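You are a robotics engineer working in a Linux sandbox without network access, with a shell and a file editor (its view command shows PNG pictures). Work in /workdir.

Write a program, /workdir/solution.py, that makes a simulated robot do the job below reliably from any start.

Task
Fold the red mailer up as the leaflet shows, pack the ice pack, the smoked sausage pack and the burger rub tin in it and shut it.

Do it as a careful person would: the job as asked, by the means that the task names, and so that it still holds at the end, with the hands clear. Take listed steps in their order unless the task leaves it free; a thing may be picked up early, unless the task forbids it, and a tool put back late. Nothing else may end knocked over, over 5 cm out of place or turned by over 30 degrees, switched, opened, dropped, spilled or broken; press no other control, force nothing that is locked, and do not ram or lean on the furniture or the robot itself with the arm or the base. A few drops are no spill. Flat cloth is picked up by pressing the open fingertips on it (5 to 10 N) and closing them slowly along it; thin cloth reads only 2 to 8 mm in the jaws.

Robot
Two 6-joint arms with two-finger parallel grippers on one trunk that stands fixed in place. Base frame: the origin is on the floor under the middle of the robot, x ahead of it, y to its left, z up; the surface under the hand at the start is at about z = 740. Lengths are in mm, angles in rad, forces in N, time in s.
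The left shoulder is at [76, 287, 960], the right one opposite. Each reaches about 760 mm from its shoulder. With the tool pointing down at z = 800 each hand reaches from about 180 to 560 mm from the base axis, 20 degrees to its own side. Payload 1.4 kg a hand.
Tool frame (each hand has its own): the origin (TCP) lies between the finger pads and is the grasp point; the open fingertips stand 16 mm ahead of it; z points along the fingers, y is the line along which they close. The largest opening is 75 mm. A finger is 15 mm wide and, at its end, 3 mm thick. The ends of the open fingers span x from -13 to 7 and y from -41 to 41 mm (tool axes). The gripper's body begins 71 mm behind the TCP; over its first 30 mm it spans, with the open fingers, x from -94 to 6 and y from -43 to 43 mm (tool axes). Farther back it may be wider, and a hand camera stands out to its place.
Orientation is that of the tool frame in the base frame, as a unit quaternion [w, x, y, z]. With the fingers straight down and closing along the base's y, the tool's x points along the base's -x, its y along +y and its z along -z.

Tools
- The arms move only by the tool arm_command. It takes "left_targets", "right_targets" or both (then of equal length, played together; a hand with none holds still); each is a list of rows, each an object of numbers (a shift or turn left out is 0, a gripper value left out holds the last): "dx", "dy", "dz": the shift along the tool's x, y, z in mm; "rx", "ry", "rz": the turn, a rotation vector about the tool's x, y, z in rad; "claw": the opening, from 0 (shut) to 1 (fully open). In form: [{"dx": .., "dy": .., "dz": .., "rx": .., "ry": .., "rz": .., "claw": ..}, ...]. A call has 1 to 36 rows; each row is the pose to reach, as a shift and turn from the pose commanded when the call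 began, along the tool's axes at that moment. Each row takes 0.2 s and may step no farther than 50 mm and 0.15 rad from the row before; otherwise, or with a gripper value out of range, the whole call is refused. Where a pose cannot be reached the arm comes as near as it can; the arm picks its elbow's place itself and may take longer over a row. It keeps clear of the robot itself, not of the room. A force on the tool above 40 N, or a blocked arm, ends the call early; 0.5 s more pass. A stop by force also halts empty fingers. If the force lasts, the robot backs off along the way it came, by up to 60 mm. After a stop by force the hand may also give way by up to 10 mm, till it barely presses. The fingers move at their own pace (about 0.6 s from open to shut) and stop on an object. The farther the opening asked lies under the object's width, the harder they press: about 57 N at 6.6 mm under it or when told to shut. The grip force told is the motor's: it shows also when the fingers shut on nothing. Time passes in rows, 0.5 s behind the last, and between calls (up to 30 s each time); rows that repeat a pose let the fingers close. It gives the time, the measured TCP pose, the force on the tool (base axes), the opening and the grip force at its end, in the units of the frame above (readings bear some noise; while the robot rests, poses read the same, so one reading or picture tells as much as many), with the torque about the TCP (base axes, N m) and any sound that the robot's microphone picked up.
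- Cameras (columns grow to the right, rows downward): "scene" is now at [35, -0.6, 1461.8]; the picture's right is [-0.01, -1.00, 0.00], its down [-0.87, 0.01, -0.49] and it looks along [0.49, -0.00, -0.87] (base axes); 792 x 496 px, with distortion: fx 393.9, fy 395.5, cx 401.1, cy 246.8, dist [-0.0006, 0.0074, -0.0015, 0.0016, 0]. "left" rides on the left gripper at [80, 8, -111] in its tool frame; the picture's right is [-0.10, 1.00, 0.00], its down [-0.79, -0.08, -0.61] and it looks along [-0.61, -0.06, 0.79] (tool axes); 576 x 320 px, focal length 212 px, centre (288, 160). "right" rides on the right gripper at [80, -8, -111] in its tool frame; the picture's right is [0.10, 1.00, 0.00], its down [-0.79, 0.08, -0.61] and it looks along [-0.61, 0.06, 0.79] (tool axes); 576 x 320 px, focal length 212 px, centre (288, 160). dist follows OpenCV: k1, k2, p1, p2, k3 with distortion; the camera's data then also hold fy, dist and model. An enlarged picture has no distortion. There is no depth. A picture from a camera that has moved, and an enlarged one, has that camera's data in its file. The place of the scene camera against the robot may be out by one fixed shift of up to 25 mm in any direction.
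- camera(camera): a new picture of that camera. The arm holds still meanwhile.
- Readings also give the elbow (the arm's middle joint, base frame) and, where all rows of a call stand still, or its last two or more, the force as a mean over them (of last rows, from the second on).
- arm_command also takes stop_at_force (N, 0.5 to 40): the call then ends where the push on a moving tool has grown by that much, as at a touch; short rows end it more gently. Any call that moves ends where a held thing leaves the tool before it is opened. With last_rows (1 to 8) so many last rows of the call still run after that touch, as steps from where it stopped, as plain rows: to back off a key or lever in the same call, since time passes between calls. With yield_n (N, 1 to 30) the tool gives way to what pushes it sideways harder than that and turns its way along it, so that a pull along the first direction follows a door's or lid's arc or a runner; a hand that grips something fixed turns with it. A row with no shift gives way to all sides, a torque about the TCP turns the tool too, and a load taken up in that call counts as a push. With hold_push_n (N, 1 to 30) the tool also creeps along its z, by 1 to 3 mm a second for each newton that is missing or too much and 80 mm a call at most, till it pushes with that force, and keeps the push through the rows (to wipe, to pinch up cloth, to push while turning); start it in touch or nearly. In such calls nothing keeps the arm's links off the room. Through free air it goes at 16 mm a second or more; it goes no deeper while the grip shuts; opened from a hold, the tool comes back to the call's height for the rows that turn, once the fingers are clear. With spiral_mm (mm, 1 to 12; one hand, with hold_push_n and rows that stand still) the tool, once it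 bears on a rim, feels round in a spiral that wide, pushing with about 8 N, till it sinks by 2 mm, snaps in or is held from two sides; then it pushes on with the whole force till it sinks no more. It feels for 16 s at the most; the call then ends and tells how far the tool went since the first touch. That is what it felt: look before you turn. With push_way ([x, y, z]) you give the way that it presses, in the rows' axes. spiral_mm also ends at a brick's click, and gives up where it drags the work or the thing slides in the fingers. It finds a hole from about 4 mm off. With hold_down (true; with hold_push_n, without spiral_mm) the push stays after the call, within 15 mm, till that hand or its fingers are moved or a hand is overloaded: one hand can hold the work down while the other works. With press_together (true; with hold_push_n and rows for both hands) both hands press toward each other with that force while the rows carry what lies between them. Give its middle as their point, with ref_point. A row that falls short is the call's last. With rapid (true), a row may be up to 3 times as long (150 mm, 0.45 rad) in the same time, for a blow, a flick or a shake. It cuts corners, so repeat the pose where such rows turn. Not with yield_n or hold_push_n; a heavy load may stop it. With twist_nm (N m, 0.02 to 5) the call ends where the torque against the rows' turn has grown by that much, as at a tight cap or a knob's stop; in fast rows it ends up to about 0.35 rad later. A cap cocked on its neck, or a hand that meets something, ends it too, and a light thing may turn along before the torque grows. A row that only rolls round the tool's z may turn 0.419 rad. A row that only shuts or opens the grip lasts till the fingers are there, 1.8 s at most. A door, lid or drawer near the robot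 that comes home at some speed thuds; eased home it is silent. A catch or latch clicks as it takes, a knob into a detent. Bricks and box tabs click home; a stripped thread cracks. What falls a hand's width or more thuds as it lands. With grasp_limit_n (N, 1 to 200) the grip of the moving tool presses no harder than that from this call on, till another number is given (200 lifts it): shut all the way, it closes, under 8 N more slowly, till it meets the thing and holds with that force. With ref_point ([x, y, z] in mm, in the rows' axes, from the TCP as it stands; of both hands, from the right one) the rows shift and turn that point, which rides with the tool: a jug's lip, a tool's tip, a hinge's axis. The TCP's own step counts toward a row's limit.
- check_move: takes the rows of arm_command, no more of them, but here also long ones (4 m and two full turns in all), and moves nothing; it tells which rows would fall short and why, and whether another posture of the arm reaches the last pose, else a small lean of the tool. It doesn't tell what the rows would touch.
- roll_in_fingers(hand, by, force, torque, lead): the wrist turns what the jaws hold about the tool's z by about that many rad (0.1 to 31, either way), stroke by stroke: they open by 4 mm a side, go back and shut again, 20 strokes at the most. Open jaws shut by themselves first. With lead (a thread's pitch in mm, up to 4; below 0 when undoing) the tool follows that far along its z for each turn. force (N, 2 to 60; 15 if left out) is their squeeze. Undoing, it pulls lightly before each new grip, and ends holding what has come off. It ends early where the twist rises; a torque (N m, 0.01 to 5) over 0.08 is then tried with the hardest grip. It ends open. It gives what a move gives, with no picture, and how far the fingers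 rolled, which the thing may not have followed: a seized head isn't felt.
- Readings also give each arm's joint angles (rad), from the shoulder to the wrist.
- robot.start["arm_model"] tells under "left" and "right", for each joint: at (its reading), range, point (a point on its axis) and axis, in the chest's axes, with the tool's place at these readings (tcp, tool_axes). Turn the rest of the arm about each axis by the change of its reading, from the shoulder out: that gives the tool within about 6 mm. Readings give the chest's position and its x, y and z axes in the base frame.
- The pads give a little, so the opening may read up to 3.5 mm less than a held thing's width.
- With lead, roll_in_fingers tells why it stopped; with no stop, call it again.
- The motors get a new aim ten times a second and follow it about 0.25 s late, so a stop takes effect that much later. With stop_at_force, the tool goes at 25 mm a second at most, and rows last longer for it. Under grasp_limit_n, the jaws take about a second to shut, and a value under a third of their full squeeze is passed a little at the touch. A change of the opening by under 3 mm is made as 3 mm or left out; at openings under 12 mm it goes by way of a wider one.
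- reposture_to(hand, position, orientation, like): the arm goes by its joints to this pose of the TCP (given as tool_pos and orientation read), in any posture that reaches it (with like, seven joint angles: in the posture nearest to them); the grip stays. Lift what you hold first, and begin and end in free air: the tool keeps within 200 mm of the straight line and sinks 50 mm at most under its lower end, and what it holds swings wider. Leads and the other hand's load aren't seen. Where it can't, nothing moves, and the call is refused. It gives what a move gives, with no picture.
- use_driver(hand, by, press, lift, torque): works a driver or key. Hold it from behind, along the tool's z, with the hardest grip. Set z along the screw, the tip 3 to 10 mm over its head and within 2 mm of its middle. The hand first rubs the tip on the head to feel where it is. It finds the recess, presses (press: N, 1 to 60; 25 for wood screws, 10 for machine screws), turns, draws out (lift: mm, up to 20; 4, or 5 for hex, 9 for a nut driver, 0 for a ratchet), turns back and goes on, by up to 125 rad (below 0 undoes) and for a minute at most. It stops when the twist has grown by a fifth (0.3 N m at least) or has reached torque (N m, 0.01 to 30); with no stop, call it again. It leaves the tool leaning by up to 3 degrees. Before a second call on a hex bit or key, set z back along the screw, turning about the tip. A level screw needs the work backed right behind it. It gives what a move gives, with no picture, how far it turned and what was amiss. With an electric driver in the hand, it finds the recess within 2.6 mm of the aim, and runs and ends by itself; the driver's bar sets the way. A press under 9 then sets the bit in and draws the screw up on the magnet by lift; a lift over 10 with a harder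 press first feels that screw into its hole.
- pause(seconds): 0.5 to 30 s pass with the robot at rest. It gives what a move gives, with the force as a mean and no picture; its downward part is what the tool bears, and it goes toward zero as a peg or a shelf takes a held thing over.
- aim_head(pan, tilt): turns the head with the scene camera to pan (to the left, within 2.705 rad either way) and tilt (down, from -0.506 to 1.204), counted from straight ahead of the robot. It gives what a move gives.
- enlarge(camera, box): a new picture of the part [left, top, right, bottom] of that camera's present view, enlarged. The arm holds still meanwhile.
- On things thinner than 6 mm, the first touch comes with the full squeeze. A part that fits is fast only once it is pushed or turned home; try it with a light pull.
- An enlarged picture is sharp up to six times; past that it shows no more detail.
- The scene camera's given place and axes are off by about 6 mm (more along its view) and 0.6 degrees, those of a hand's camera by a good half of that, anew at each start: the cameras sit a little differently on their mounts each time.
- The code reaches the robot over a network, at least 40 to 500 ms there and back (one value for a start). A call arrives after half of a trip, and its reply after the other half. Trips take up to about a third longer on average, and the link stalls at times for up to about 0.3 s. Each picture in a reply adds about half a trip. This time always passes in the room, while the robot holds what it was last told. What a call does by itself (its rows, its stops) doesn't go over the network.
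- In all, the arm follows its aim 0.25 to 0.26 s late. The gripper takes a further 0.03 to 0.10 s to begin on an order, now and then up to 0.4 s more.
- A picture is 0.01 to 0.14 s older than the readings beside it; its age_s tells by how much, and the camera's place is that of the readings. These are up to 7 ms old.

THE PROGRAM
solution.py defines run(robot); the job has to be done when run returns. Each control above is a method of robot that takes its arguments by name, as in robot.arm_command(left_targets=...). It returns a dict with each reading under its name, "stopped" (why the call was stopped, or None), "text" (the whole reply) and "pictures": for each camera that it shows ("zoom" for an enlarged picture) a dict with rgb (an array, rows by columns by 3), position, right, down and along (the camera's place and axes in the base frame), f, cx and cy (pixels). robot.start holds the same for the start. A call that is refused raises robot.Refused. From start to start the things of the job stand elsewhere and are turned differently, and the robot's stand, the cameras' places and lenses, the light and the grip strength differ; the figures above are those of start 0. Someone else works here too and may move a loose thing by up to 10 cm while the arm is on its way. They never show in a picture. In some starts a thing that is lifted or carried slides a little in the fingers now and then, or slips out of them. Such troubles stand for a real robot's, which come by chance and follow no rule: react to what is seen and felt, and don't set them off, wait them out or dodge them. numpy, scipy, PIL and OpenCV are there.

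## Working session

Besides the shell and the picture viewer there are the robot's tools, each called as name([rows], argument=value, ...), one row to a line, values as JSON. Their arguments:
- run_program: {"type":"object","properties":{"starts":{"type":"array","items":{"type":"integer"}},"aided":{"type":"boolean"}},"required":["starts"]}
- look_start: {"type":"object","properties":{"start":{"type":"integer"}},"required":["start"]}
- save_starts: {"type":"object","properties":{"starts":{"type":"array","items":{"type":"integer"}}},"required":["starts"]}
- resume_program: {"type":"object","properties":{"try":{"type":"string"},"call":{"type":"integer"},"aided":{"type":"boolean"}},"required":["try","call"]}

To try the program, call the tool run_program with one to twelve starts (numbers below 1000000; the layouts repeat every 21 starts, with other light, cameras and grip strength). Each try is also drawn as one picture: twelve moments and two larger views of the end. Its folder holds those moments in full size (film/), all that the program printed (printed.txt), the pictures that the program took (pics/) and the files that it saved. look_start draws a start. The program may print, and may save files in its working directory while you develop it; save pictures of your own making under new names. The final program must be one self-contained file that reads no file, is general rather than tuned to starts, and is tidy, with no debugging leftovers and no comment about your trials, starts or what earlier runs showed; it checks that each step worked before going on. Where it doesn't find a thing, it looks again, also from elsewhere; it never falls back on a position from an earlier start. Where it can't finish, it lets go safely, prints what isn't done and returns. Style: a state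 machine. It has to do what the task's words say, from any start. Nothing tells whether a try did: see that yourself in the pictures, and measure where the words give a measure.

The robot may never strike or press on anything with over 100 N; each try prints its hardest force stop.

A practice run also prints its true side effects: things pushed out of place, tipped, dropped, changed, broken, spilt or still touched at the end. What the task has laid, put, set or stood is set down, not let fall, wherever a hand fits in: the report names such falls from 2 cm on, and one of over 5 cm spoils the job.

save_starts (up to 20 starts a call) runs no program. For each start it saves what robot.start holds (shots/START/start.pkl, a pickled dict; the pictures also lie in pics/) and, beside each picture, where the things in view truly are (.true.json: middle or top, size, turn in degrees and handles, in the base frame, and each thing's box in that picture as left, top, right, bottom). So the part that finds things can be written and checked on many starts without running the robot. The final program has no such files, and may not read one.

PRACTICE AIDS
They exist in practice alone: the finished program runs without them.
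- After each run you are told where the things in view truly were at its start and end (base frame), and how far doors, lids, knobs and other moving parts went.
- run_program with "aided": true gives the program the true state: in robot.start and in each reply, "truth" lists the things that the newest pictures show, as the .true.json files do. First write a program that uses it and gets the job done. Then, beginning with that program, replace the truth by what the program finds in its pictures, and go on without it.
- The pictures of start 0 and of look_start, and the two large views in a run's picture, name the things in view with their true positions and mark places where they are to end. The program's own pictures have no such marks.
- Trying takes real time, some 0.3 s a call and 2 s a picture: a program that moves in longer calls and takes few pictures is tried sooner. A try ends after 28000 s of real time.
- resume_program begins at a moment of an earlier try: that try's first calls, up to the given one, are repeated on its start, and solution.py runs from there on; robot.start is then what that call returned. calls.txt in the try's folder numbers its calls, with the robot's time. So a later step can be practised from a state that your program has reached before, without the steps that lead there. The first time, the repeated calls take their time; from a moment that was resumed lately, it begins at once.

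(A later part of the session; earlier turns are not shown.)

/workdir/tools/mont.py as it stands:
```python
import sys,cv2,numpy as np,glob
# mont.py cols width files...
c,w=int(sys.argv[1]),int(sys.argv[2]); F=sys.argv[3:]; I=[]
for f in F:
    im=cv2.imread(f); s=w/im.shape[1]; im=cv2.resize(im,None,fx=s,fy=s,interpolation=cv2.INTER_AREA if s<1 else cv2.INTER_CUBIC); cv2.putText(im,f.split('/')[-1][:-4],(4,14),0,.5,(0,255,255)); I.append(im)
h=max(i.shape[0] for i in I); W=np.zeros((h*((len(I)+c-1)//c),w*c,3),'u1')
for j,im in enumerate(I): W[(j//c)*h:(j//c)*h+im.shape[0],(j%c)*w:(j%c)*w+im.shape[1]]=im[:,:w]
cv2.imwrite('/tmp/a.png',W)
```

run_program(starts=[53,54,55,56,57,58,59,60,61,62,63,64], aided=false)

```text
start 53: the program ran to its end; ended at 942 s after 896 calls; force stops 2, the hardest at 40 N; side effects: none; picture: runs/076_start53/film.png
truly, at the start (base frame, mm): red mailer middle [384.0, -2.0, 741.0], turned -78.0 degrees; ice pack middle [530.0, -354.0, 749.0], turned -103.0 degrees; red mailer inside top [388.0, -1.0, 743.0], turned -78.0 degrees; smoked sausage pack middle [536.0, 336.0, 749.0], turned -41.0 degrees; burger rub tin middle [406.0, -364.0, 749.0], turned 103.0 degrees; red mailer left inner wall middle [338.0, 209.0, 741.0], turned to 0.0 degrees (shut 90.0, open 0.0); red mailer left wall top middle [346.0, 173.0, 741.0], turned to 0.0 degrees (shut 90.0, open 0.0); red mailer left back ear middle [452.0, 151.0, 741.0], turned to 0.0 degrees (shut 90.0, open 0.0); red mailer left outer wall middle [354.0, 137.0, 741.0], turned to 0.0 degrees (shut 90.0, open 0.0); red mailer right inner wall middle [431.0, -214.0, 741.0], turned to 0.0 degrees (shut 90.0, open 0.0); leaflet middle [774.0, 443.0, 873.0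], turned -102.0 degrees; red mailer left lid wing middle [554.0, 161.0, 741.0], turned to 0.0 degrees (shut 90.0, open 0.0); red mailer left front ear middle [258.0, 108.0, 741.0], turned to -0.0 degrees (shut 90.0, open 0.0)
truly, at the end (base frame, mm): red mailer middle [393.0, -2.0, 741.0], turned -91.0 degrees; smoked sausage pack middle [384.0, -3.0, 770.0], turned -90.0 degrees
truly, parts that move: red mailer left inner wall turns from 90 (shut) to 0 (open) degrees: 0 at the start, 0 to 139.2 on the way, 87 at the end; red mailer left wall top turns from 90 (shut) to 0 (open) degrees: 0 at the start, -1.1 to 94.3 on the way, 92.4 at the end; red mailer left back ear turns from 90 (shut) to 0 (open) degrees: 0 at the start, 0 to 155.9 on the way, 89.6 at the end; red mailer left outer wall turns from 90 (shut) to 0 (open) degrees: 0 at the start, 0 to 90.4 on the way, 89.6 at the end; red mailer right inner wall turns from 90 (shut) to 0 (open) degrees: 0 at the start, 0 to 136.4 on the way, 88.6 at the end; red mailer left lid wing turns from 90 (shut) to 0 (open) degrees: 0 at the start, -1.1 to 172 on the way, 99.3 at the end; red mailer left front ear turns from 90 (shut) to 0 (open) degrees: -0 at the start, -0 to 166.8 on the way, 89.6 at the end; red mailer right front ear turns from 90 (shut) to 0 (open) degrees: -0 at the start, -0 to 170.1 on the way, 89.6 at the end
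The mailer is folded, packed and shut.

start 54: the program ran to its end; ended at 919 s after 894 calls; force stops 0; side effects: none; picture: runs/076_start54/film.png
truly, at the start (base frame, mm): red mailer middle [326.0, 10.0, 741.0], turned -94.0 degrees; ice pack middle [519.0, -287.0, 749.0], turned 68.0 degrees; red mailer inside top [330.0, 10.0, 743.0], turned -94.0 degrees; smoked sausage pack middle [313.0, 383.0, 749.0], turned 164.0 degrees; burger rub tin middle [344.0, -421.0, 749.0], turned 120.0 degrees; red mailer front wall middle [226.0, 17.0, 741.0], turned to 0.0 degrees (shut 90.0, open 0.0); red mailer left front ear middle [236.0, 152.0, 741.0], turned to -0.0 degrees (shut 90.0, open 0.0); red mailer left outer wall middle [336.0, 152.0, 741.0], turned to 0.0 degrees (shut 90.0, open 0.0); red mailer right wall top middle [314.0, -169.0, 741.0], turned to 0.0 degrees (shut 90.0, open 0.0); red mailer right inner wall middle [311.0, -206.0, 741.0], turned to 0.0 degrees (shut 90.0, open 0.0); red mailer right outer wall middle [317.0, -132.0, 741.0], turned to 0.0 degrees (shut 90.0, open 0.0); red mailer left wall top middle [338.0, 190.0, 741.0], turned to 0.0 degrees (shut 90.0, open 0.0); red mailer right front ear middle [218.0, -118.0, 741.0], turned to -0.0 degrees (shut 90.0, open 0.0); red mailer back wall middle [427.0, 3.0, 741.0], turned to -0.0 degrees (shut 90.0, open 0.0); red mailer left back ear middle [434.0, 138.0, 741.0], turned to 0.0 degrees (shut 90.0, open 0.0); red mailer left inner wall middle [341.0, 226.0, 741.0], turned to 0.0 degrees (shut 90.0, open 0.0)
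truly, at the end (base frame, mm): red mailer middle [401.0, -3.0, 741.0], turned -95.0 degrees; smoked sausage pack middle [393.0, 8.0, 770.0], turned 86.0 degrees
truly, parts that move: red mailer front wall turns from 90 (shut) to 0 (open) degrees: 0 at the start, 0 to 113.5 on the way, 89.2 at the end; red mailer left front ear turns from 90 (shut) to 0 (open) degrees: -0 at the start, -0 to 166.8 on the way, 89.6 at the end; red mailer left outer wall turns from 90 (shut) to 0 (open) degrees: 0 at the start, 0 to 90.4 on the way, 89.6 at the end; red mailer right wall top turns from 90 (shut) to 0 (open) degrees: 0 at the start, -0.8 to 90.9 on the way, 89.5 at the end; red mailer right inner wall turns from 90 (shut) to 0 (open) degrees: 0 at the start, 0 to 135.2 on the way, 89.9 at the end; red mailer right outer wall turns from 90 (shut) to 0 (open) degrees: 0 at the start, 0 to 90.6 on the way, 89.6 at the end; red mailer left wall top turns from 90 (shut) to 0 (open) degrees: 0 at the start, -0.5 to 91.7 on the way, 90.4 at the end; red mailer right front ear turns from 90 (shut) to 0 (open) degrees: -0 at the start, -0 to 172 on the way, 89.6 at the end
The mailer is folded, packed and shut.

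start 55: the program ran to its end; ended at 1194 s after 921 calls; force stops 0; side effects: none; picture: runs/076_start55/film.png
truly, at the start (base frame, mm): red mailer middle [410.0, -80.0, 741.0], turned -82.0 degrees; ice pack middle [637.0, -331.0, 749.0], turned -68.0 degrees; red mailer inside top [414.0, -79.0, 743.0], turned -82.0 degrees; smoked sausage pack middle [450.0, 380.0, 749.0], turned -35.0 degrees; burger rub tin middle [344.0, -413.0, 749.0], turned -50.0 degrees; red mailer left front ear middle [293.0, 40.0, 741.0], turned to -0.0 degrees (shut 90.0, open 0.0); red mailer right front ear middle [331.0, -227.0, 741.0], turned to -0.0 degrees (shut 90.0, open 0.0); red mailer right outer wall middle [430.0, -221.0, 741.0], turned to 0.0 degrees (shut 90.0, open 0.0); red mailer right wall top middle [435.0, -258.0, 741.0], turned to 0.0 degrees (shut 90.0, open 0.0); red mailer front wall middle [311.0, -94.0, 741.0], turned to 0.0 degrees (shut 90.0, open 0.0); red mailer left outer wall middle [390.0, 61.0, 741.0], turned to 0.0 degrees (shut 90.0, open 0.0); red mailer left wall top middle [384.0, 98.0, 741.0], turned to 0.0 degrees (shut 90.0, open 0.0); red mailer right inner wall middle [440.0, -294.0, 741.0], turned to 0.0 degrees (shut 90.0, open 0.0); red mailer left inner wall middle [379.0, 135.0, 741.0], turned to 0.0 degrees (shut 90.0, open 0.0); red mailer right back ear middle [527.0, -199.0, 741.0], turned to 0.0 degrees (shut 90.0, open 0.0); red mailer left back ear middle [489.0, 68.0, 741.0], turned to 0.0 degrees (shut 90.0, open 0.0)
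truly, at the end (base frame, mm): red mailer middle [405.0, -2.0, 741.0], turned -93.0 degrees; smoked sausage pack middle [398.0, 0.0, 770.0], turned -92.0 degrees; burger rub tin middle [390.0, -8.0, 788.0], turned 89.0 degrees
truly, parts that move: red mailer left front ear turns from 90 (shut) to 0 (open) degrees: -0 at the start, -0 to 170.4 on the way, 89.6 at the end; red mailer right front ear turns from 90 (shut) to 0 (open) degrees: -0 at the start, -0 to 168.3 on the way, 89.6 at the end; red mailer right outer wall turns from 90 (shut) to 0 (open) degrees: 0 at the start, 0 to 90.5 on the way, 89.6 at the end; red mailer right wall top turns from 90 (shut) to 0 (open) degrees: 0 at the start, -0.4 to 91 on the way, 89.1 at the end; red mailer front wall turns from 90 (shut) to 0 (open) degrees: 0 at the start, 0 to 114 on the way, 89.2 at the end; red mailer left outer wall turns from 90 (shut) to 0 (open) degrees: 0 at the start, 0 to 90.4 on the way, 89.6 at the end; red mailer left wall top turns from 90 (shut) to 0 (open) degrees: 0 at the start, -1.1 to 93.5 on the way, 92.2 at the end; red mailer right inner wall turns from 90 (shut) to 0 (open) degrees: 0 at the start, 0 to 136.8 on the way, 90.3 at the end
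The mailer is folded, packed and shut.

start 56: the program ran to its end; ended at 1001 s after 956 calls; force stops 1, the hardest at 40 N; side effects: none; picture: runs/076_start56/film.png
truly, at the start (base frame, mm): red mailer middle [314.0, -102.0, 741.0], turned -95.0 degrees; ice pack middle [457.0, -376.0, 749.0], turned 85.0 degrees; red mailer inside top [318.0, -102.0, 743.0], turned -95.0 degrees; smoked sausage pack middle [297.0, 343.0, 749.0], turned 31.0 degrees; burger rub tin middle [332.0, -420.0, 749.0], turned 142.0 degrees; red mailer left front ear middle [227.0, 41.0, 741.0], turned to -0.0 degrees (shut 90.0, open 0.0); red mailer left outer wall middle [326.0, 40.0, 741.0], turned to 0.0 degrees (shut 90.0, open 0.0); red mailer left wall top middle [330.0, 77.0, 741.0], turned to 0.0 degrees (shut 90.0, open 0.0); red mailer left inner wall middle [333.0, 114.0, 741.0], turned to 0.0 degrees (shut 90.0, open 0.0); red mailer front wall middle [214.0, -93.0, 741.0], turned to 0.0 degrees (shut 90.0, open 0.0); red mailer left back ear middle [425.0, 24.0, 741.0], turned to 0.0 degrees (shut 90.0, open 0.0); red mailer right wall top middle [298.0, -281.0, 741.0], turned to 0.0 degrees (shut 90.0, open 0.0); red mailer right outer wall middle [301.0, -244.0, 741.0], turned to 0.0 degrees (shut 90.0, open 0.0); red mailer right inner wall middle [295.0, -318.0, 741.0], turned to 0.0 degrees (shut 90.0, open 0.0); red mailer back wall middle [414.0, -111.0, 741.0], turned to -0.0 degrees (shut 90.0, open 0.0); red mailer right front ear middle [203.0, -228.0, 741.0], turned to -0.0 degrees (shut 90.0, open 0.0)
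truly, at the end (base frame, mm): red mailer middle [396.0, -4.0, 741.0], turned -94.0 degrees; smoked sausage pack middle [387.0, 1.0, 770.0], turned -93.0 degrees; leaflet middle [626.0, 395.0, 873.0], turned -105.0 degrees
truly, parts that move: red mailer left front ear turns from 90 (shut) to 0 (open) degrees: -0 at the start, -0 to 163.3 on the way, 89.6 at the end; red mailer left outer wall turns from 90 (shut) to 0 (open) degrees: 0 at the start, 0 to 90.4 on the way, 89.6 at the end; red mailer left wall top turns from 90 (shut) to 0 (open) degrees: 0 at the start, -0.6 to 94.5 on the way, 93.2 at the end; red mailer left inner wall turns from 90 (shut) to 0 (open) degrees: 0 at the start, 0 to 138.2 on the way, 86.2 at the end; red mailer front wall turns from 90 (shut) to 0 (open) degrees: 0 at the start, 0 to 114.2 on the way, 89.2 at the end; red mailer left back ear turns from 90 (shut) to 0 (open) degrees: 0 at the start, 0 to 160.1 on the way, 89.6 at the end; red mailer right wall top turns from 90 (shut) to 0 (open) degrees: 0 at the start, -0.5 to 92.5 on the way, 90.7 at the end; red mailer right outer wall turns from 90 (shut) to 0 (open) degrees: 0 at the start, 0 to 90.5 on the way, 89.6 at the end
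The mailer is folded, packed and shut.

start 57: the program ran to its end; ended at 1334 s after 947 calls; force stops 0; side effects: none; picture: runs/076_start57/film.png
truly, at the start (base frame, mm): red mailer middle [414.0, 20.0, 741.0], turned -65.0 degrees; ice pack middle [499.0, -280.0, 749.0], turned 100.0 degrees; red mailer inside top [418.0, 21.0, 743.0], turned -65.0 degrees; smoked sausage pack middle [534.0, 371.0, 749.0], turned 101.0 degrees; burger rub tin middle [370.0, -284.0, 749.0], turned -78.0 degrees; red mailer right front ear middle [382.0, -145.0, 741.0], turned to -0.0 degrees (shut 90.0, open 0.0); red mailer left front ear middle [267.0, 99.0, 741.0], turned to -0.0 degrees (shut 90.0, open 0.0); red mailer left outer wall middle [353.0, 148.0, 741.0], turned to 0.0 degrees (shut 90.0, open 0.0); red mailer left wall top middle [337.0, 182.0, 741.0], turned to 0.0 degrees (shut 90.0, open 0.0); red mailer front wall middle [324.0, -23.0, 741.0], turned to 0.0 degrees (shut 90.0, open 0.0); red mailer right outer wall middle [475.0, -109.0, 741.0], turned to 0.0 degrees (shut 90.0, open 0.0); red mailer left inner wall middle [322.0, 215.0, 741.0], turned to 0.0 degrees (shut 90.0, open 0.0); red mailer right wall top middle [491.0, -143.0, 741.0], turned to 0.0 degrees (shut 90.0, open 0.0); red mailer right inner wall middle [507.0, -176.0, 741.0], turned to 0.0 degrees (shut 90.0, open 0.0); red mailer left back ear middle [446.0, 184.0, 741.0], turned to 0.0 degrees (shut 90.0, open 0.0); red mailer back wall middle [505.0, 63.0, 741.0], turned to -0.0 degrees (shut 90.0, open 0.0)
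truly, at the end (base frame, mm): red mailer middle [397.0, -3.0, 741.0], turned -93.0 degrees; smoked sausage pack middle [390.0, -5.0, 770.0], turned 88.0 degrees; burger rub tin middle [382.0, -8.0, 788.0], turned 90.0 degrees; leaflet middle [689.0, 551.0, 873.0], turned -91.0 degrees
truly, parts that move: red mailer right front ear turns from 90 (shut) to 0 (open) degrees: -0 at the start, -0 to 171.1 on the way, 89.6 at the end; red mailer left front ear turns from 90 (shut) to 0 (open) degrees: -0 at the start, -0 to 165.6 on the way, 89.6 at the end; red mailer left outer wall turns from 90 (shut) to 0 (open) degrees: 0 at the start, 0 to 90.4 on the way, 89.6 at the end; red mailer left wall top turns from 90 (shut) to 0 (open) degrees: 0 at the start, -1.1 to 91 on the way, 89.7 at the end; red mailer front wall turns from 90 (shut) to 0 (open) degrees: 0 at the start, 0 to 113.8 on the way, 89.2 at the end; red mailer right outer wall turns from 90 (shut) to 0 (open) degrees: 0 at the start, 0 to 90.5 on the way, 89.6 at the end; red mailer left inner wall turns from 90 (shut) to 0 (open) degrees: 0 at the start, 0 to 139.4 on the way, 89.7 at the end; red mailer right wall top turns from 90 (shut) to 0 (open) degrees: 0 at the start, -0.9 to 92.5 on the way, 90.7 at the end
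The mailer is folded, packed and shut.

start 58: the program ran to its end; ended at 1067 s after 956 calls; force stops 1, the hardest at 40 N; side effects: none; picture: runs/076_start58/film.png
truly, at the start (base frame, mm): red mailer middle [414.0, 53.0, 741.0], turned -93.0 degrees; ice pack middle [555.0, -272.0, 749.0], turned 11.0 degrees; red mailer inside top [418.0, 53.0, 743.0], turned -93.0 degrees; smoked sausage pack middle [272.0, 424.0, 749.0], turned -116.0 degrees; burger rub tin middle [403.0, -375.0, 749.0], turned 122.0 degrees; red mailer front wall middle [314.0, 60.0, 741.0], turned to 0.0 degrees (shut 90.0, open 0.0); red mailer left front ear middle [323.0, 194.0, 741.0], turned to -0.0 degrees (shut 90.0, open 0.0); red mailer left outer wall middle [422.0, 196.0, 741.0], turned to 0.0 degrees (shut 90.0, open 0.0); red mailer left wall top middle [425.0, 233.0, 741.0], turned to 0.0 degrees (shut 90.0, open 0.0); red mailer left inner wall middle [427.0, 270.0, 741.0], turned to 0.0 degrees (shut 90.0, open 0.0); red mailer right front ear middle [306.0, -75.0, 741.0], turned to -0.0 degrees (shut 90.0, open 0.0); red mailer back wall middle [514.0, 47.0, 741.0], turned to -0.0 degrees (shut 90.0, open 0.0); red mailer left back ear middle [521.0, 182.0, 741.0], turned to 0.0 degrees (shut 90.0, open 0.0); red mailer right outer wall middle [405.0, -89.0, 741.0], turned to 0.0 degrees (shut 90.0, open 0.0); red mailer right wall top middle [403.0, -126.0, 741.0], turned to 0.0 degrees (shut 90.0, open 0.0); red mailer right inner wall middle [401.0, -163.0, 741.0], turned to 0.0 degrees (shut 90.0, open 0.0)
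truly, at the end (base frame, mm): red mailer middle [399.0, -4.0, 741.0], turned -95.0 degrees; smoked sausage pack middle [391.0, 7.0, 770.0], turned 87.0 degrees; leaflet middle [673.0, 453.0, 873.0], turned -73.0 degrees
truly, parts that move: red mailer front wall turns from 90 (shut) to 0 (open) degrees: 0 at the start, 0 to 113.8 on the way, 89.2 at the end; red mailer left front ear turns from 90 (shut) to 0 (open) degrees: -0 at the start, -0.1 to 168.1 on the way, 89.6 at the end; red mailer left outer wall turns from 90 (shut) to 0 (open) degrees: 0 at the start, 0 to 90.4 on the way, 89.6 at the end; red mailer left wall top turns from 90 (shut) to 0 (open) degrees: 0 at the start, -0.9 to 90.1 on the way, 88.8 at the end; red mailer left inner wall turns from 90 (shut) to 0 (open) degrees: 0 at the start, 0 to 138.8 on the way, 90.6 at the end; red mailer right front ear turns from 90 (shut) to 0 (open) degrees: -0 at the start, -0 to 171.9 on the way, 89.6 at the end; red mailer back wall turns from 90 (shut) to 0 (open) degrees: -0 at the start, -0 to 102.8 on the way, 91.1 at the end; red mailer left back ear turns from 90 (shut) to 0 (open) degrees: 0 at the start, -1.4 to 160.1 on the way, 89.6 at the end
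The mailer is folded, packed and shut.

start 59: the program ran to its end; ended at 1056 s after 924 calls; force stops 1, the hardest at 40 N; side effects: none; picture: runs/076_start59/film.png
truly, at the start (base frame, mm): red mailer middle [350.0, -140.0, 741.0], turned -108.0 degrees; ice pack middle [585.0, -405.0, 749.0], turned 16.0 degrees; red mailer inside top [354.0, -141.0, 743.0], turned -108.0 degrees; smoked sausage pack middle [311.0, 207.0, 749.0], turned -109.0 degrees; burger rub tin middle [420.0, -456.0, 749.0], turned -143.0 degrees; red mailer left front ear middle [298.0, 19.0, 741.0], turned to -0.0 degrees (shut 90.0, open 0.0); red mailer right wall top middle [294.0, -311.0, 741.0], turned to 0.0 degrees (shut 90.0, open 0.0); red mailer right inner wall middle [282.0, -346.0, 741.0], turned to 0.0 degrees (shut 90.0, open 0.0); red mailer right outer wall middle [305.0, -275.0, 741.0], turned to 0.0 degrees (shut 90.0, open 0.0); red mailer right front ear middle [214.0, -237.0, 741.0], turned to -0.0 degrees (shut 90.0, open 0.0); red mailer left outer wall middle [395.0, -5.0, 741.0], turned to 0.0 degrees (shut 90.0, open 0.0); red mailer front wall middle [255.0, -108.0, 741.0], turned to 0.0 degrees (shut 90.0, open 0.0); red mailer left wall top middle [407.0, 31.0, 741.0], turned to 0.0 degrees (shut 90.0, open 0.0); red mailer left inner wall middle [418.0, 66.0, 741.0], turned to 0.0 degrees (shut 90.0, open 0.0); red mailer right back ear middle [402.0, -299.0, 741.0], turned to 0.0 degrees (shut 90.0, open 0.0); red mailer left back ear middle [487.0, -43.0, 741.0], turned to 0.0 degrees (shut 90.0, open 0.0)
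truly, at the end (base frame, mm): red mailer middle [406.0, -5.0, 741.0], turned -94.0 degrees; smoked sausage pack middle [398.0, 0.0, 770.0], turned -93.0 degrees
truly, parts that move: red mailer left front ear turns from 90 (shut) to 0 (open) degrees: -0 at the start, -0 to 169.7 on the way, 89.6 at the end; red mailer right wall top turns from 90 (shut) to 0 (open) degrees: 0 at the start, -0.8 to 91.1 on the way, 89.6 at the end; red mailer right inner wall turns from 90 (shut) to 0 (open) degrees: 0 at the start, 0 to 138.9 on the way, 89.8 at the end; red mailer right outer wall turns from 90 (shut) to 0 (open) degrees: 0 at the start, 0 to 90.5 on the way, 89.6 at the end; red mailer right front ear turns from 90 (shut) to 0 (open) degrees: -0 at the start, -0 to 172 on the way, 89.6 at the end; red mailer left outer wall turns from 90 (shut) to 0 (open) degrees: 0 at the start, 0 to 90.4 on the way, 89.6 at the end; red mailer front wall turns from 90 (shut) to 0 (open) degrees: 0 at the start, 0 to 113.5 on the way, 89.3 at the end; red mailer left wall top turns from 90 (shut) to 0 (open) degrees: 0 at the start, -0.9 to 94.2 on the way, 93.1 at the end
The mailer is folded, packed and shut.

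start 60: the program ran to its end; ended at 1073 s after 1030 calls; force stops 1, the hardest at 42 N; side effects: none; picture: runs/076_start60/film.png
truly, at the start (base frame, mm): red mailer middle [384.0, -9.0, 741.0], turned -173.0 degrees; ice pack middle [459.0, -394.0, 749.0], turned 22.0 degrees; red mailer inside top [385.0, -13.0, 743.0], turned -173.0 degrees; smoked sausage pack middle [357.0, 254.0, 749.0], turned -47.0 degrees; burger rub tin middle [296.0, -414.0, 749.0], turned 127.0 degrees; red mailer right front ear middle [238.0, 72.0, 741.0], turned to -0.0 degrees (shut 90.0, open 0.0); red mailer right lid wing middle [288.0, -224.0, 741.0], turned to 0.0 degrees (shut 90.0, open 0.0); red mailer right outer wall middle [243.0, -27.0, 741.0], turned to -0.0 degrees (shut 90.0, open 0.0); red mailer right wall top middle [206.0, -32.0, 741.0], turned to -0.0 degrees (shut 90.0, open 0.0); red mailer lid middle [410.0, -207.0, 741.0], turned to 0.0 degrees (shut 90.0, open 0.0); red mailer front wall middle [372.0, 90.0, 741.0], turned to 0.0 degrees (shut 90.0, open 0.0); red mailer right inner wall middle [169.0, -37.0, 741.0], turned to -0.0 degrees (shut 90.0, open 0.0); red mailer right back ear middle [263.0, -125.0, 741.0], turned to 0.0 degrees (shut 90.0, open 0.0); red mailer tuck flap middle [422.0, -302.0, 741.0], turned to -0.0 degrees (shut 90.0, open 0.0); red mailer back wall middle [397.0, -109.0, 741.0], turned to -0.0 degrees (shut 90.0, open 0.0); red mailer left lid wing middle [532.0, -192.0, 741.0], turned to 0.0 degrees (shut 90.0, open 0.0)
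truly, at the end (base frame, mm): red mailer middle [397.0, 3.0, 741.0], turned -93.0 degrees; smoked sausage pack middle [389.0, 4.0, 770.0], turned -92.0 degrees; leaflet middle [590.0, 462.0, 873.0], turned -83.0 degrees
truly, parts that move: red mailer right front ear turns from 90 (shut) to 0 (open) degrees: -0 at the start, -0 to 172 on the way, 89.6 at the end; red mailer right lid wing turns from 90 (shut) to 0 (open) degrees: 0 at the start, -19 to 172 on the way, 99.2 at the end; red mailer right outer wall turns from 90 (shut) to 0 (open) degrees: -0 at the start, -0 to 90.5 on the way, 89.6 at the end; red mailer right wall top turns from 90 (shut) to 0 (open) degrees: -0 at the start, -0.6 to 90.4 on the way, 89.1 at the end; red mailer lid turns from 90 (shut) to 0 (open) degrees: 0 at the start, -8.8 to 91 on the way, 90.9 at the end; red mailer front wall turns from 90 (shut) to 0 (open) degrees: 0 at the start, 0 to 114.5 on the way, 89.2 at the end; red mailer right inner wall turns from 90 (shut) to 0 (open) degrees: -0 at the start, -0 to 137.7 on the way, 90.3 at the end; red mailer right back ear turns from 90 (shut) to 0 (open) degrees: 0 at the start, -6.6 to 151.9 on the way, 89.6 at the end
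The mailer is folded, packed and shut.

start 61: the program ran to its end; ended at 1126 s after 969 calls; force stops 0; side effects: none; picture: runs/076_start61/film.png
truly, at the start (base frame, mm): red mailer middle [401.0, 78.0, 741.0], turned -88.0 degrees; ice pack middle [600.0, -135.0, 749.0], turned -133.0 degrees; red mailer inside top [405.0, 78.0, 743.0], turned -88.0 degrees; smoked sausage pack middle [529.0, 506.0, 749.0], turned -21.0 degrees; burger rub tin middle [353.0, -263.0, 749.0], turned -138.0 degrees; red mailer left outer wall middle [397.0, 221.0, 741.0], turned to 0.0 degrees (shut 90.0, open 0.0); red mailer left wall top middle [396.0, 258.0, 741.0], turned to 0.0 degrees (shut 90.0, open 0.0); red mailer left inner wall middle [395.0, 295.0, 741.0], turned to 0.0 degrees (shut 90.0, open 0.0); red mailer left front ear middle [298.0, 210.0, 741.0], turned to -0.0 degrees (shut 90.0, open 0.0); red mailer left back ear middle [496.0, 216.0, 741.0], turned to 0.0 degrees (shut 90.0, open 0.0); red mailer right front ear middle [306.0, -60.0, 741.0], turned to -0.0 degrees (shut 90.0, open 0.0); red mailer front wall middle [301.0, 75.0, 741.0], turned to 0.0 degrees (shut 90.0, open 0.0); red mailer right outer wall middle [406.0, -64.0, 741.0], turned to 0.0 degrees (shut 90.0, open 0.0); red mailer right wall top middle [407.0, -102.0, 741.0], turned to 0.0 degrees (shut 90.0, open 0.0); red mailer back wall middle [502.0, 81.0, 741.0], turned to -0.0 degrees (shut 90.0, open 0.0); red mailer right inner wall middle [408.0, -138.0, 741.0], turned to 0.0 degrees (shut 90.0, open 0.0)
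truly, at the end (base frame, mm): red mailer middle [399.0, -1.0, 741.0], turned -94.0 degrees; smoked sausage pack middle [392.0, 6.0, 770.0], turned -93.0 degrees
truly, parts that move: red mailer left outer wall turns from 90 (shut) to 0 (open) degrees: 0 at the start, 0 to 90.4 on the way, 89.6 at the end; red mailer left wall top turns from 90 (shut) to 0 (open) degrees: 0 at the start, -1.1 to 92.9 on the way, 91.5 at the end; red mailer left inner wall turns from 90 (shut) to 0 (open) degrees: 0 at the start, 0 to 138.3 on the way, 87.9 at the end; red mailer left front ear turns from 90 (shut) to 0 (open) degrees: -0 at the start, -0 to 166.5 on the way, 89.6 at the end; red mailer left back ear turns from 90 (shut) to 0 (open) degrees: 0 at the start, 0 to 158.2 on the way, 89.6 at the end; red mailer right front ear turns from 90 (shut) to 0 (open) degrees: -0 at the start, -0 to 172 on the way, 89.6 at the end; red mailer front wall turns from 90 (shut) to 0 (open) degrees: 0 at the start, 0 to 114.2 on the way, 89.2 at the end; red mailer right outer wall turns from 90 (shut) to 0 (open) degrees: 0 at the start, 0 to 90.4 on the way, 89.6 at the end
The mailer is folded, packed and shut.

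start 62: the program ran to its end; ended at 1384 s after 999 calls; force stops 1, the hardest at 40 N; side effects: none; picture: runs/076_start62/film.png
truly, at the start (base frame, mm): red mailer middle [412.0, 83.0, 741.0], turned -109.0 degrees; ice pack middle [504.0, -208.0, 749.0], turned -104.0 degrees; red mailer inside top [416.0, 82.0, 743.0], turned -109.0 degrees; smoked sausage pack middle [393.0, 419.0, 749.0], turned 49.0 degrees; burger rub tin middle [280.0, -268.0, 749.0], turned 26.0 degrees; red mailer right inner wall middle [340.0, -121.0, 741.0], turned to 0.0 degrees (shut 90.0, open 0.0); red mailer right wall top middle [352.0, -87.0, 741.0], turned to 0.0 degrees (shut 90.0, open 0.0); red mailer right outer wall middle [365.0, -51.0, 741.0], turned to 0.0 degrees (shut 90.0, open 0.0); red mailer right front ear middle [274.0, -12.0, 741.0], turned to -0.0 degrees (shut 90.0, open 0.0); red mailer front wall middle [317.0, 116.0, 741.0], turned to 0.0 degrees (shut 90.0, open 0.0); red mailer right back ear middle [461.0, -77.0, 741.0], turned to 0.0 degrees (shut 90.0, open 0.0); red mailer left front ear middle [363.0, 243.0, 741.0], turned to -0.0 degrees (shut 90.0, open 0.0); red mailer left outer wall middle [459.0, 217.0, 741.0], turned to 0.0 degrees (shut 90.0, open 0.0); red mailer left wall top middle [471.0, 253.0, 741.0], turned to 0.0 degrees (shut 90.0, open 0.0); red mailer right lid wing middle [561.0, -99.0, 741.0], turned to 0.0 degrees (shut 90.0, open 0.0); red mailer back wall middle [507.0, 50.0, 741.0], turned to -0.0 degrees (shut 90.0, open 0.0)
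truly, at the end (base frame, mm): red mailer middle [401.0, -4.0, 741.0], turned -95.0 degrees; smoked sausage pack middle [393.0, 2.0, 770.0], turned -93.0 degrees; leaflet middle [681.0, 495.0, 873.0], turned -82.0 degrees
truly, parts that move: red mailer right inner wall turns from 90 (shut) to 0 (open) degrees: 0 at the start, 0 to 138.7 on the way, 90.7 at the end; red mailer right wall top turns from 90 (shut) to 0 (open) degrees: 0 at the start, -0.7 to 90.5 on the way, 88.7 at the end; red mailer right outer wall turns from 90 (shut) to 0 (open) degrees: 0 at the start, -3.1 to 90.5 on the way, 89.6 at the end; red mailer right front ear turns from 90 (shut) to 0 (open) degrees: -0 at the start, -0 to 170.8 on the way, 89.6 at the end; red mailer front wall turns from 90 (shut) to 0 (open) degrees: 0 at the start, 0 to 113.9 on the way, 89.2 at the end; red mailer right back ear turns from 90 (shut) to 0 (open) degrees: 0 at the start, 0 to 150.6 on the way, 89.6 at the end; red mailer left front ear turns from 90 (shut) to 0 (open) degrees: -0 at the start, -0.3 to 168.7 on the way, 89.6 at the end; red mailer left outer wall turns from 90 (shut) to 0 (open) degrees: 0 at the start, 0 to 90.4 on the way, 89.6 at the end
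The mailer is folded, packed and shut.

start 63: the program ran to its end; ended at 978 s after 927 calls; force stops 0; side effects: none; picture: runs/076_start63/film.png
truly, at the start (base frame, mm): red mailer middle [389.0, 79.0, 741.0], turned -76.0 degrees; ice pack middle [465.0, -324.0, 749.0], turned -169.0 degrees; red mailer inside top [393.0, 80.0, 743.0], turned -76.0 degrees; smoked sausage pack middle [499.0, 406.0, 749.0], turned -25.0 degrees; burger rub tin middle [360.0, -222.0, 749.0], turned 131.0 degrees; red mailer left outer wall middle [355.0, 217.0, 741.0], turned to 0.0 degrees (shut 90.0, open 0.0); red mailer left wall top middle [346.0, 254.0, 741.0], turned to 0.0 degrees (shut 90.0, open 0.0); red mailer left front ear middle [261.0, 186.0, 741.0], turned to -0.0 degrees (shut 90.0, open 0.0); red mailer left back ear middle [453.0, 234.0, 741.0], turned to 0.0 degrees (shut 90.0, open 0.0); red mailer front wall middle [292.0, 55.0, 741.0], turned to 0.0 degrees (shut 90.0, open 0.0); red mailer left inner wall middle [337.0, 289.0, 741.0], turned to 0.0 degrees (shut 90.0, open 0.0); red mailer back wall middle [487.0, 103.0, 741.0], turned to -0.0 degrees (shut 90.0, open 0.0); red mailer right front ear middle [325.0, -76.0, 741.0], turned to -0.0 degrees (shut 90.0, open 0.0); red mailer left lid wing middle [555.0, 246.0, 741.0], turned to 0.0 degrees (shut 90.0, open 0.0); red mailer lid middle [583.0, 127.0, 741.0], turned to -0.0 degrees (shut 90.0, open 0.0); red mailer right outer wall middle [424.0, -59.0, 741.0], turned to 0.0 degrees (shut 90.0, open 0.0)
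truly, at the end (base frame, mm): red mailer middle [398.0, -3.0, 741.0], turned -94.0 degrees; smoked sausage pack middle [390.0, 3.0, 770.0], turned -93.0 degrees
truly, parts that move: red mailer left outer wall turns from 90 (shut) to 0 (open) degrees: 0 at the start, 0 to 90.4 on the way, 89.6 at the end; red mailer left wall top turns from 90 (shut) to 0 (open) degrees: 0 at the start, -0.9 to 91.7 on the way, 89.9 at the end; red mailer left front ear turns from 90 (shut) to 0 (open) degrees: -0 at the start, -0 to 171.1 on the way, 89.6 at the end; red mailer left back ear turns from 90 (shut) to 0 (open) degrees: 0 at the start, 0 to 160.5 on the way, 89.6 at the end; red mailer front wall turns from 90 (shut) to 0 (open) degrees: 0 at the start, 0 to 113.7 on the way, 89.3 at the end; red mailer left inner wall turns from 90 (shut) to 0 (open) degrees: 0 at the start, 0 to 137.8 on the way, 89.5 at the end; red mailer back wall turns from 90 (shut) to 0 (open) degrees: -0 at the start, -0 to 115.3 on the way, 91.1 at the end; red mailer right front ear turns from 90 (shut) to 0 (open) degrees: -0 at the start, -0 to 170.6 on the way, 89.6 at the end
The mailer is folded, packed and shut.

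start 64: the program ran to its end; ended at 1101 s after 971 calls; force stops 0; side effects: none; picture: runs/076_start64/film.png
truly, at the start (base frame, mm): red mailer middle [455.0, -21.0, 741.0], turned -142.0 degrees; ice pack middle [525.0, -356.0, 749.0], turned 113.0 degrees; red mailer inside top [458.0, -24.0, 743.0], turned -142.0 degrees; smoked sausage pack middle [434.0, 336.0, 749.0], turned -175.0 degrees; burger rub tin middle [376.0, -396.0, 749.0], turned -42.0 degrees; red mailer front wall middle [394.0, 58.0, 741.0], turned to 0.0 degrees (shut 90.0, open 0.0); red mailer right front ear middle [288.0, -26.0, 741.0], turned to -0.0 degrees (shut 90.0, open 0.0); red mailer left front ear middle [501.0, 140.0, 741.0], turned to -0.0 degrees (shut 90.0, open 0.0); red mailer right outer wall middle [343.0, -109.0, 741.0], turned to 0.0 degrees (shut 90.0, open 0.0); red mailer right wall top middle [313.0, -131.0, 741.0], turned to 0.0 degrees (shut 90.0, open 0.0); red mailer right inner wall middle [284.0, -154.0, 741.0], turned to 0.0 degrees (shut 90.0, open 0.0); red mailer left outer wall middle [568.0, 66.0, 741.0], turned to 0.0 degrees (shut 90.0, open 0.0); red mailer left wall top middle [597.0, 89.0, 741.0], turned to 0.0 degrees (shut 90.0, open 0.0); red mailer back wall middle [517.0, -101.0, 741.0], turned to -0.0 degrees (shut 90.0, open 0.0); red mailer right back ear middle [410.0, -182.0, 741.0], turned to 0.0 degrees (shut 90.0, open 0.0); red mailer left inner wall middle [626.0, 112.0, 741.0], turned to 0.0 degrees (shut 90.0, open 0.0)
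truly, at the end (base frame, mm): red mailer middle [394.0, -3.0, 741.0], turned -95.0 degrees; smoked sausage pack middle [389.0, 6.0, 770.0], turned 86.0 degrees
truly, parts that move: red mailer front wall turns from 90 (shut) to 0 (open) degrees: 0 at the start, 0 to 114.2 on the way, 89.2 at the end; red mailer right front ear turns from 90 (shut) to 0 (open) degrees: -0 at the start, -0 to 172 on the way, 89.6 at the end; red mailer left front ear turns from 90 (shut) to 0 (open) degrees: -0 at the start, -0 to 167.9 on the way, 89.6 at the end; red mailer right outer wall turns from 90 (shut) to 0 (open) degrees: 0 at the start, 0 to 90.6 on the way, 89.6 at the end; red mailer right wall top turns from 90 (shut) to 0 (open) degrees: 0 at the start, -0.8 to 94 on the way, 92.1 at the end; red mailer right inner wall turns from 90 (shut) to 0 (open) degrees: 0 at the start, 0 to 139.1 on the way, 87.3 at the end; red mailer left outer wall turns from 90 (shut) to 0 (open) degrees: 0 at the start, 0 to 90.4 on the way, 89.6 at the end; red mailer left wall top turns from 90 (shut) to 0 (open) degrees: 0 at the start, -1 to 94.5 on the way, 92.4 at the end
The mailer is folded, packed and shut.
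```

```bash
cd /workdir && cmp solution.py dev/final_v2.py && echo same && cat tools/ends.py && python3 tools/ends.py 076 && ls runs/076_start53 runs/076_start53/film && head -5 runs/076_start53/calls.txt
```

```text
same
import sys,glob,cv2,numpy as np,os,re
tiles=[]
for d in sorted(glob.glob('/workdir/runs/%s_start*'%sys.argv[1]),key=lambda d:int(d.split('start')[1])):
    ps=sorted(glob.glob(d+'/pics/*.png'),key=lambda f:int(os.path.basename(f).split('_')[0]))
    side=cv2.imread([p for p in ps if p.endswith('_right.png')][-1])
    end=cv2.imread(sorted(glob.glob(d+'/film/*.png'))[-1]); h,w=end.shape[:2]
    end=cv2.resize(end[int(h*.35):int(h*.65),int(w*.39):int(w*.63)],(300,240),interpolation=cv2.INTER_CUBIC)
    side=cv2.resize(side,(432,240),interpolation=cv2.INTER_AREA)
    t=np.hstack([side,end]); cv2.putText(t,d.split('start')[1],(4,20),0,.7,(0,255,255),2); tiles.append(t)
while len(tiles)%2: tiles.append(tiles[0]*0)
cv2.imwrite('/tmp/a.png',np.vstack([np.hstack(tiles[i:i+2]) for i in range(0,len(tiles),2)]))
runs/076_start53:
calls.txt
film
film.png
pics
printed.txt
solution.py

runs/076_start53/film:
00_0s.png
01_45s.png
02_86s.png
03_107s.png
04_154s.png
05_226s.png
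06_346s.png
07_453s.png
08_559s.png
09_661s.png
10_772s.png
11_942s.png
1 0.1 s check_move
2 1.5 s arm_command
3 1.6 s check_move
4 2.9 s arm_command
5 4.1 s aim_head
```

View /tmp/a.png

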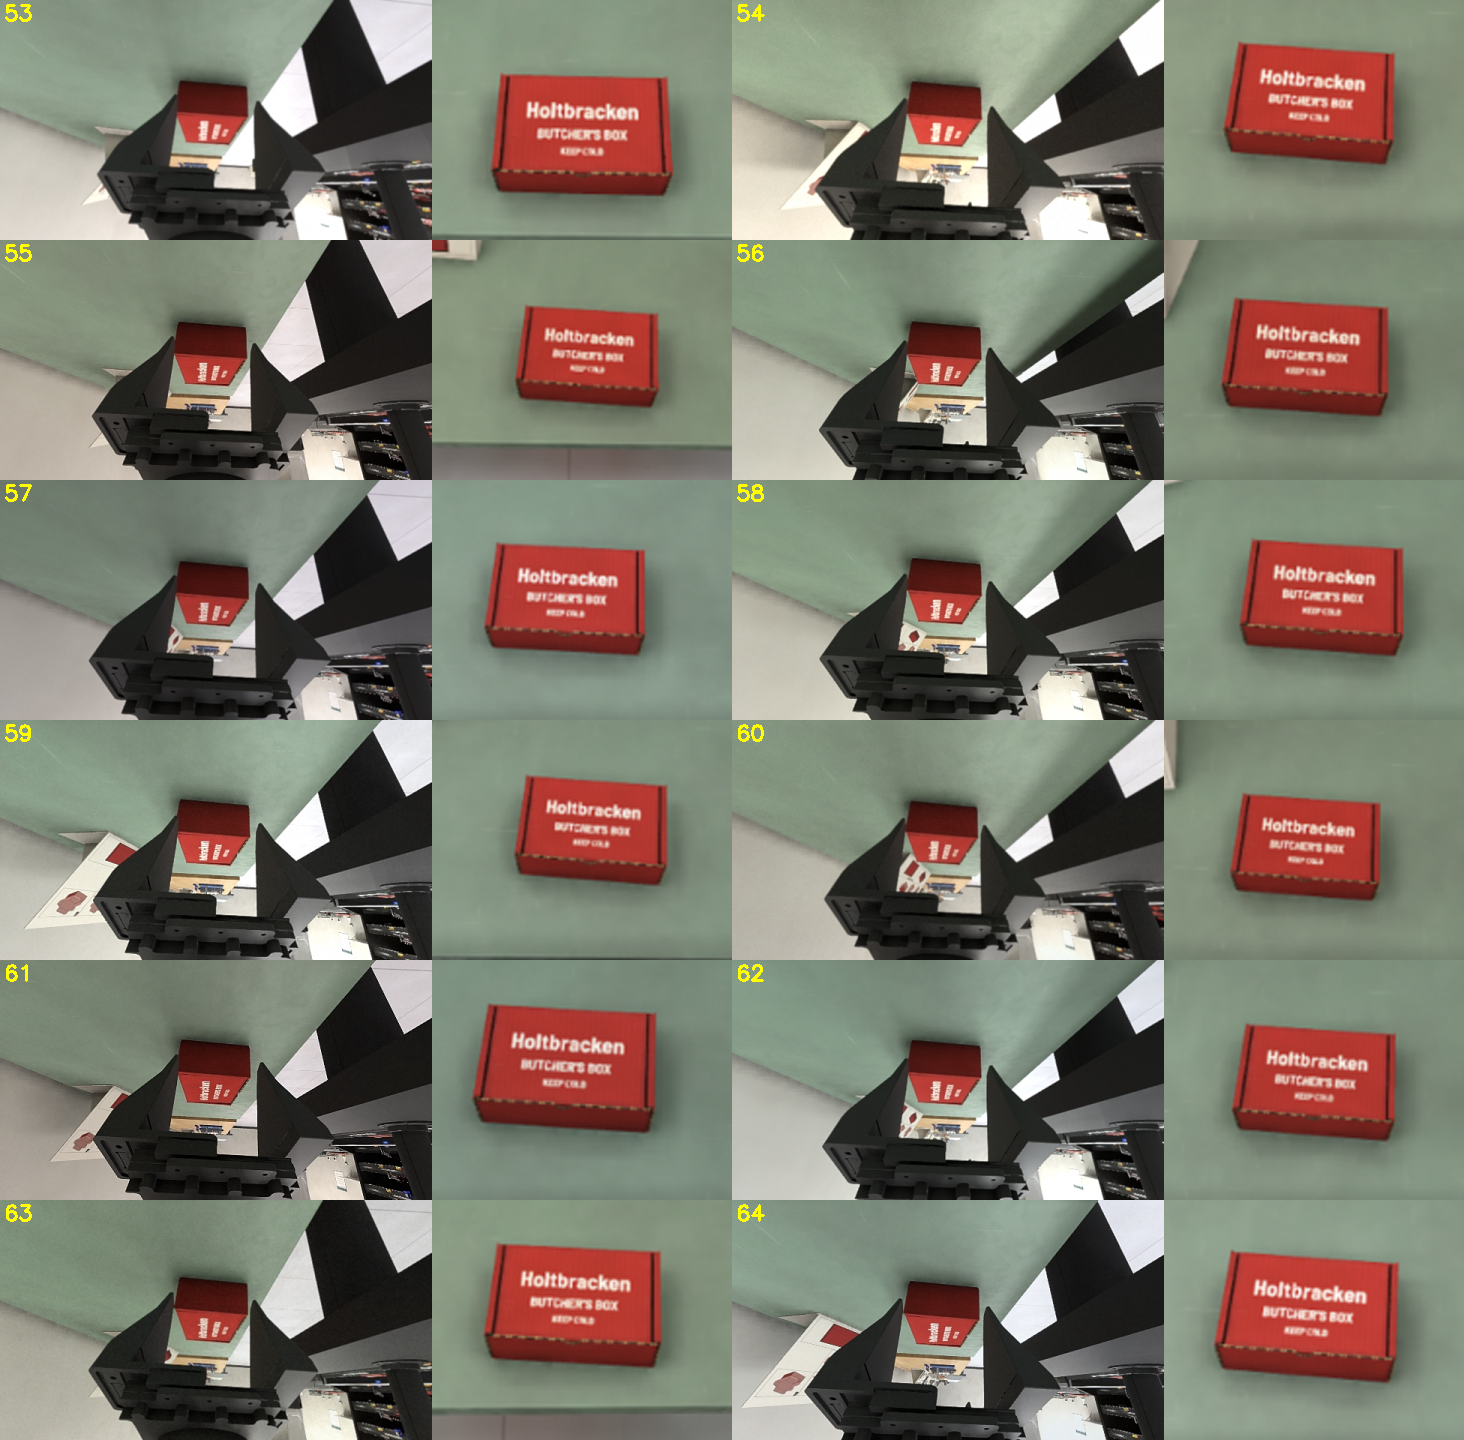

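```bash
cd /workdir && python3 tools/mont.py 3 600 $(for s in 53 54 55 56 57 58 59 60 61 62 63 64; do ls runs/076_start$s/film/11_*.png; done) && cp /tmp/a.png /tmp/ends.png; for s in 53 54 55 56 57 58 59 60 61 62 63 64; do echo "$s: $(cat runs/076_start$s/printed.txt | tr '\n' '|') reposture: $(grep -c reposture runs/076_start$s/calls.txt) pics: $(ls runs/076_start$s/pics/*.png | wc -l)"; done; ls runs/076_start53/pics/*.png | xargs -n1 basename | tr '\n' ' '; awk '{print $4}' runs/076_start53/calls.txt | sort | uniq -c
```

```text
53: The mailer is folded, packed and shut.| reposture: 12 pics: 101
54: The mailer is folded, packed and shut.| reposture: 10 pics: 100
55: The mailer is folded, packed and shut.| reposture: 14 pics: 101
56: The mailer is folded, packed and shut.| reposture: 16 pics: 103
57: The mailer is folded, packed and shut.| reposture: 12 pics: 102
58: The mailer is folded, packed and shut.| reposture: 18 pics: 103
59: The mailer is folded, packed and shut.| reposture: 18 pics: 101
60: The mailer is folded, packed and shut.| reposture: 18 pics: 106
61: The mailer is folded, packed and shut.| reposture: 16 pics: 103
62: The mailer is folded, packed and shut.| reposture: 16 pics: 111
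63: The mailer is folded, packed and shut.| reposture: 8 pics: 102
64: The mailer is folded, packed and shut.| reposture: 10 pics: 106
000_left.png 000_right.png 000_scene.png 006_scene.png 007_zoom.png 008_scene.png 011_left.png 015_left.png 018_left.png 021_left.png 025_left.png 028_left.png 032_left.png 035_left.png 039_left.png 042_left.png 046_left.png 050_zoom.png 053_right.png 057_right.png 060_right.png 063_right.png 067_right.png 070_right.png 074_right.png 077_right.png 081_right.png 084_right.png 088_right.png 092_zoom.png 093_scene.png 094_zoom.png 095_scene.png 096_scene.png 097_scene.png 099_scene.png 107_right.png 129_zoom.png 130_scene.png 131_scene.png 132_scene.png 133_zoom.png 148_zoom.png 169_zoom.png 190_zoom.png 209_zoom.png 212_zoom.png 234_zoom.png 235_zoom.png 238_zoom.png 247_zoom.png 258_zoom.png 275_zoom.png 286_zoom.png 309_zoom.png 324_zoom.png 328_zoom.png 331_zoom.png 344_zoom.png 354_zoom.png 376_zoom.png 377_zoom.png 381_zoom.png 384_zoom.png 404_zoom.png 417_zoom.png 425_zoom.png 452_zoom.png 506_zoom.png 533_zoom.png 562_zoom.png 616_zoom.png 650_zoom.png 651_zoom.png 652_scene.png 658_right.png 684_zoom.png 685_zoom.png 686_zoom.png 687_scene.png 693_left.png 719_zoom.png 720_zoom.png 721_zoom.png 722_scene.png 728_right.png 754_zoom.png 755_zoom.png 756_zoom.png 763_zoom.png 797_zoom.png 810_zoom.png 824_zoom.png 834_zoom.png 840_zoom.png 855_zoom.png 870_zoom.png 899_zoom.png 919_zoom.png 943_zoom.png 944_right.png       1 aim_head
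    424 arm_command
     40 camera
    361 check_move
     58 enlarge
     12 reposture_to
```

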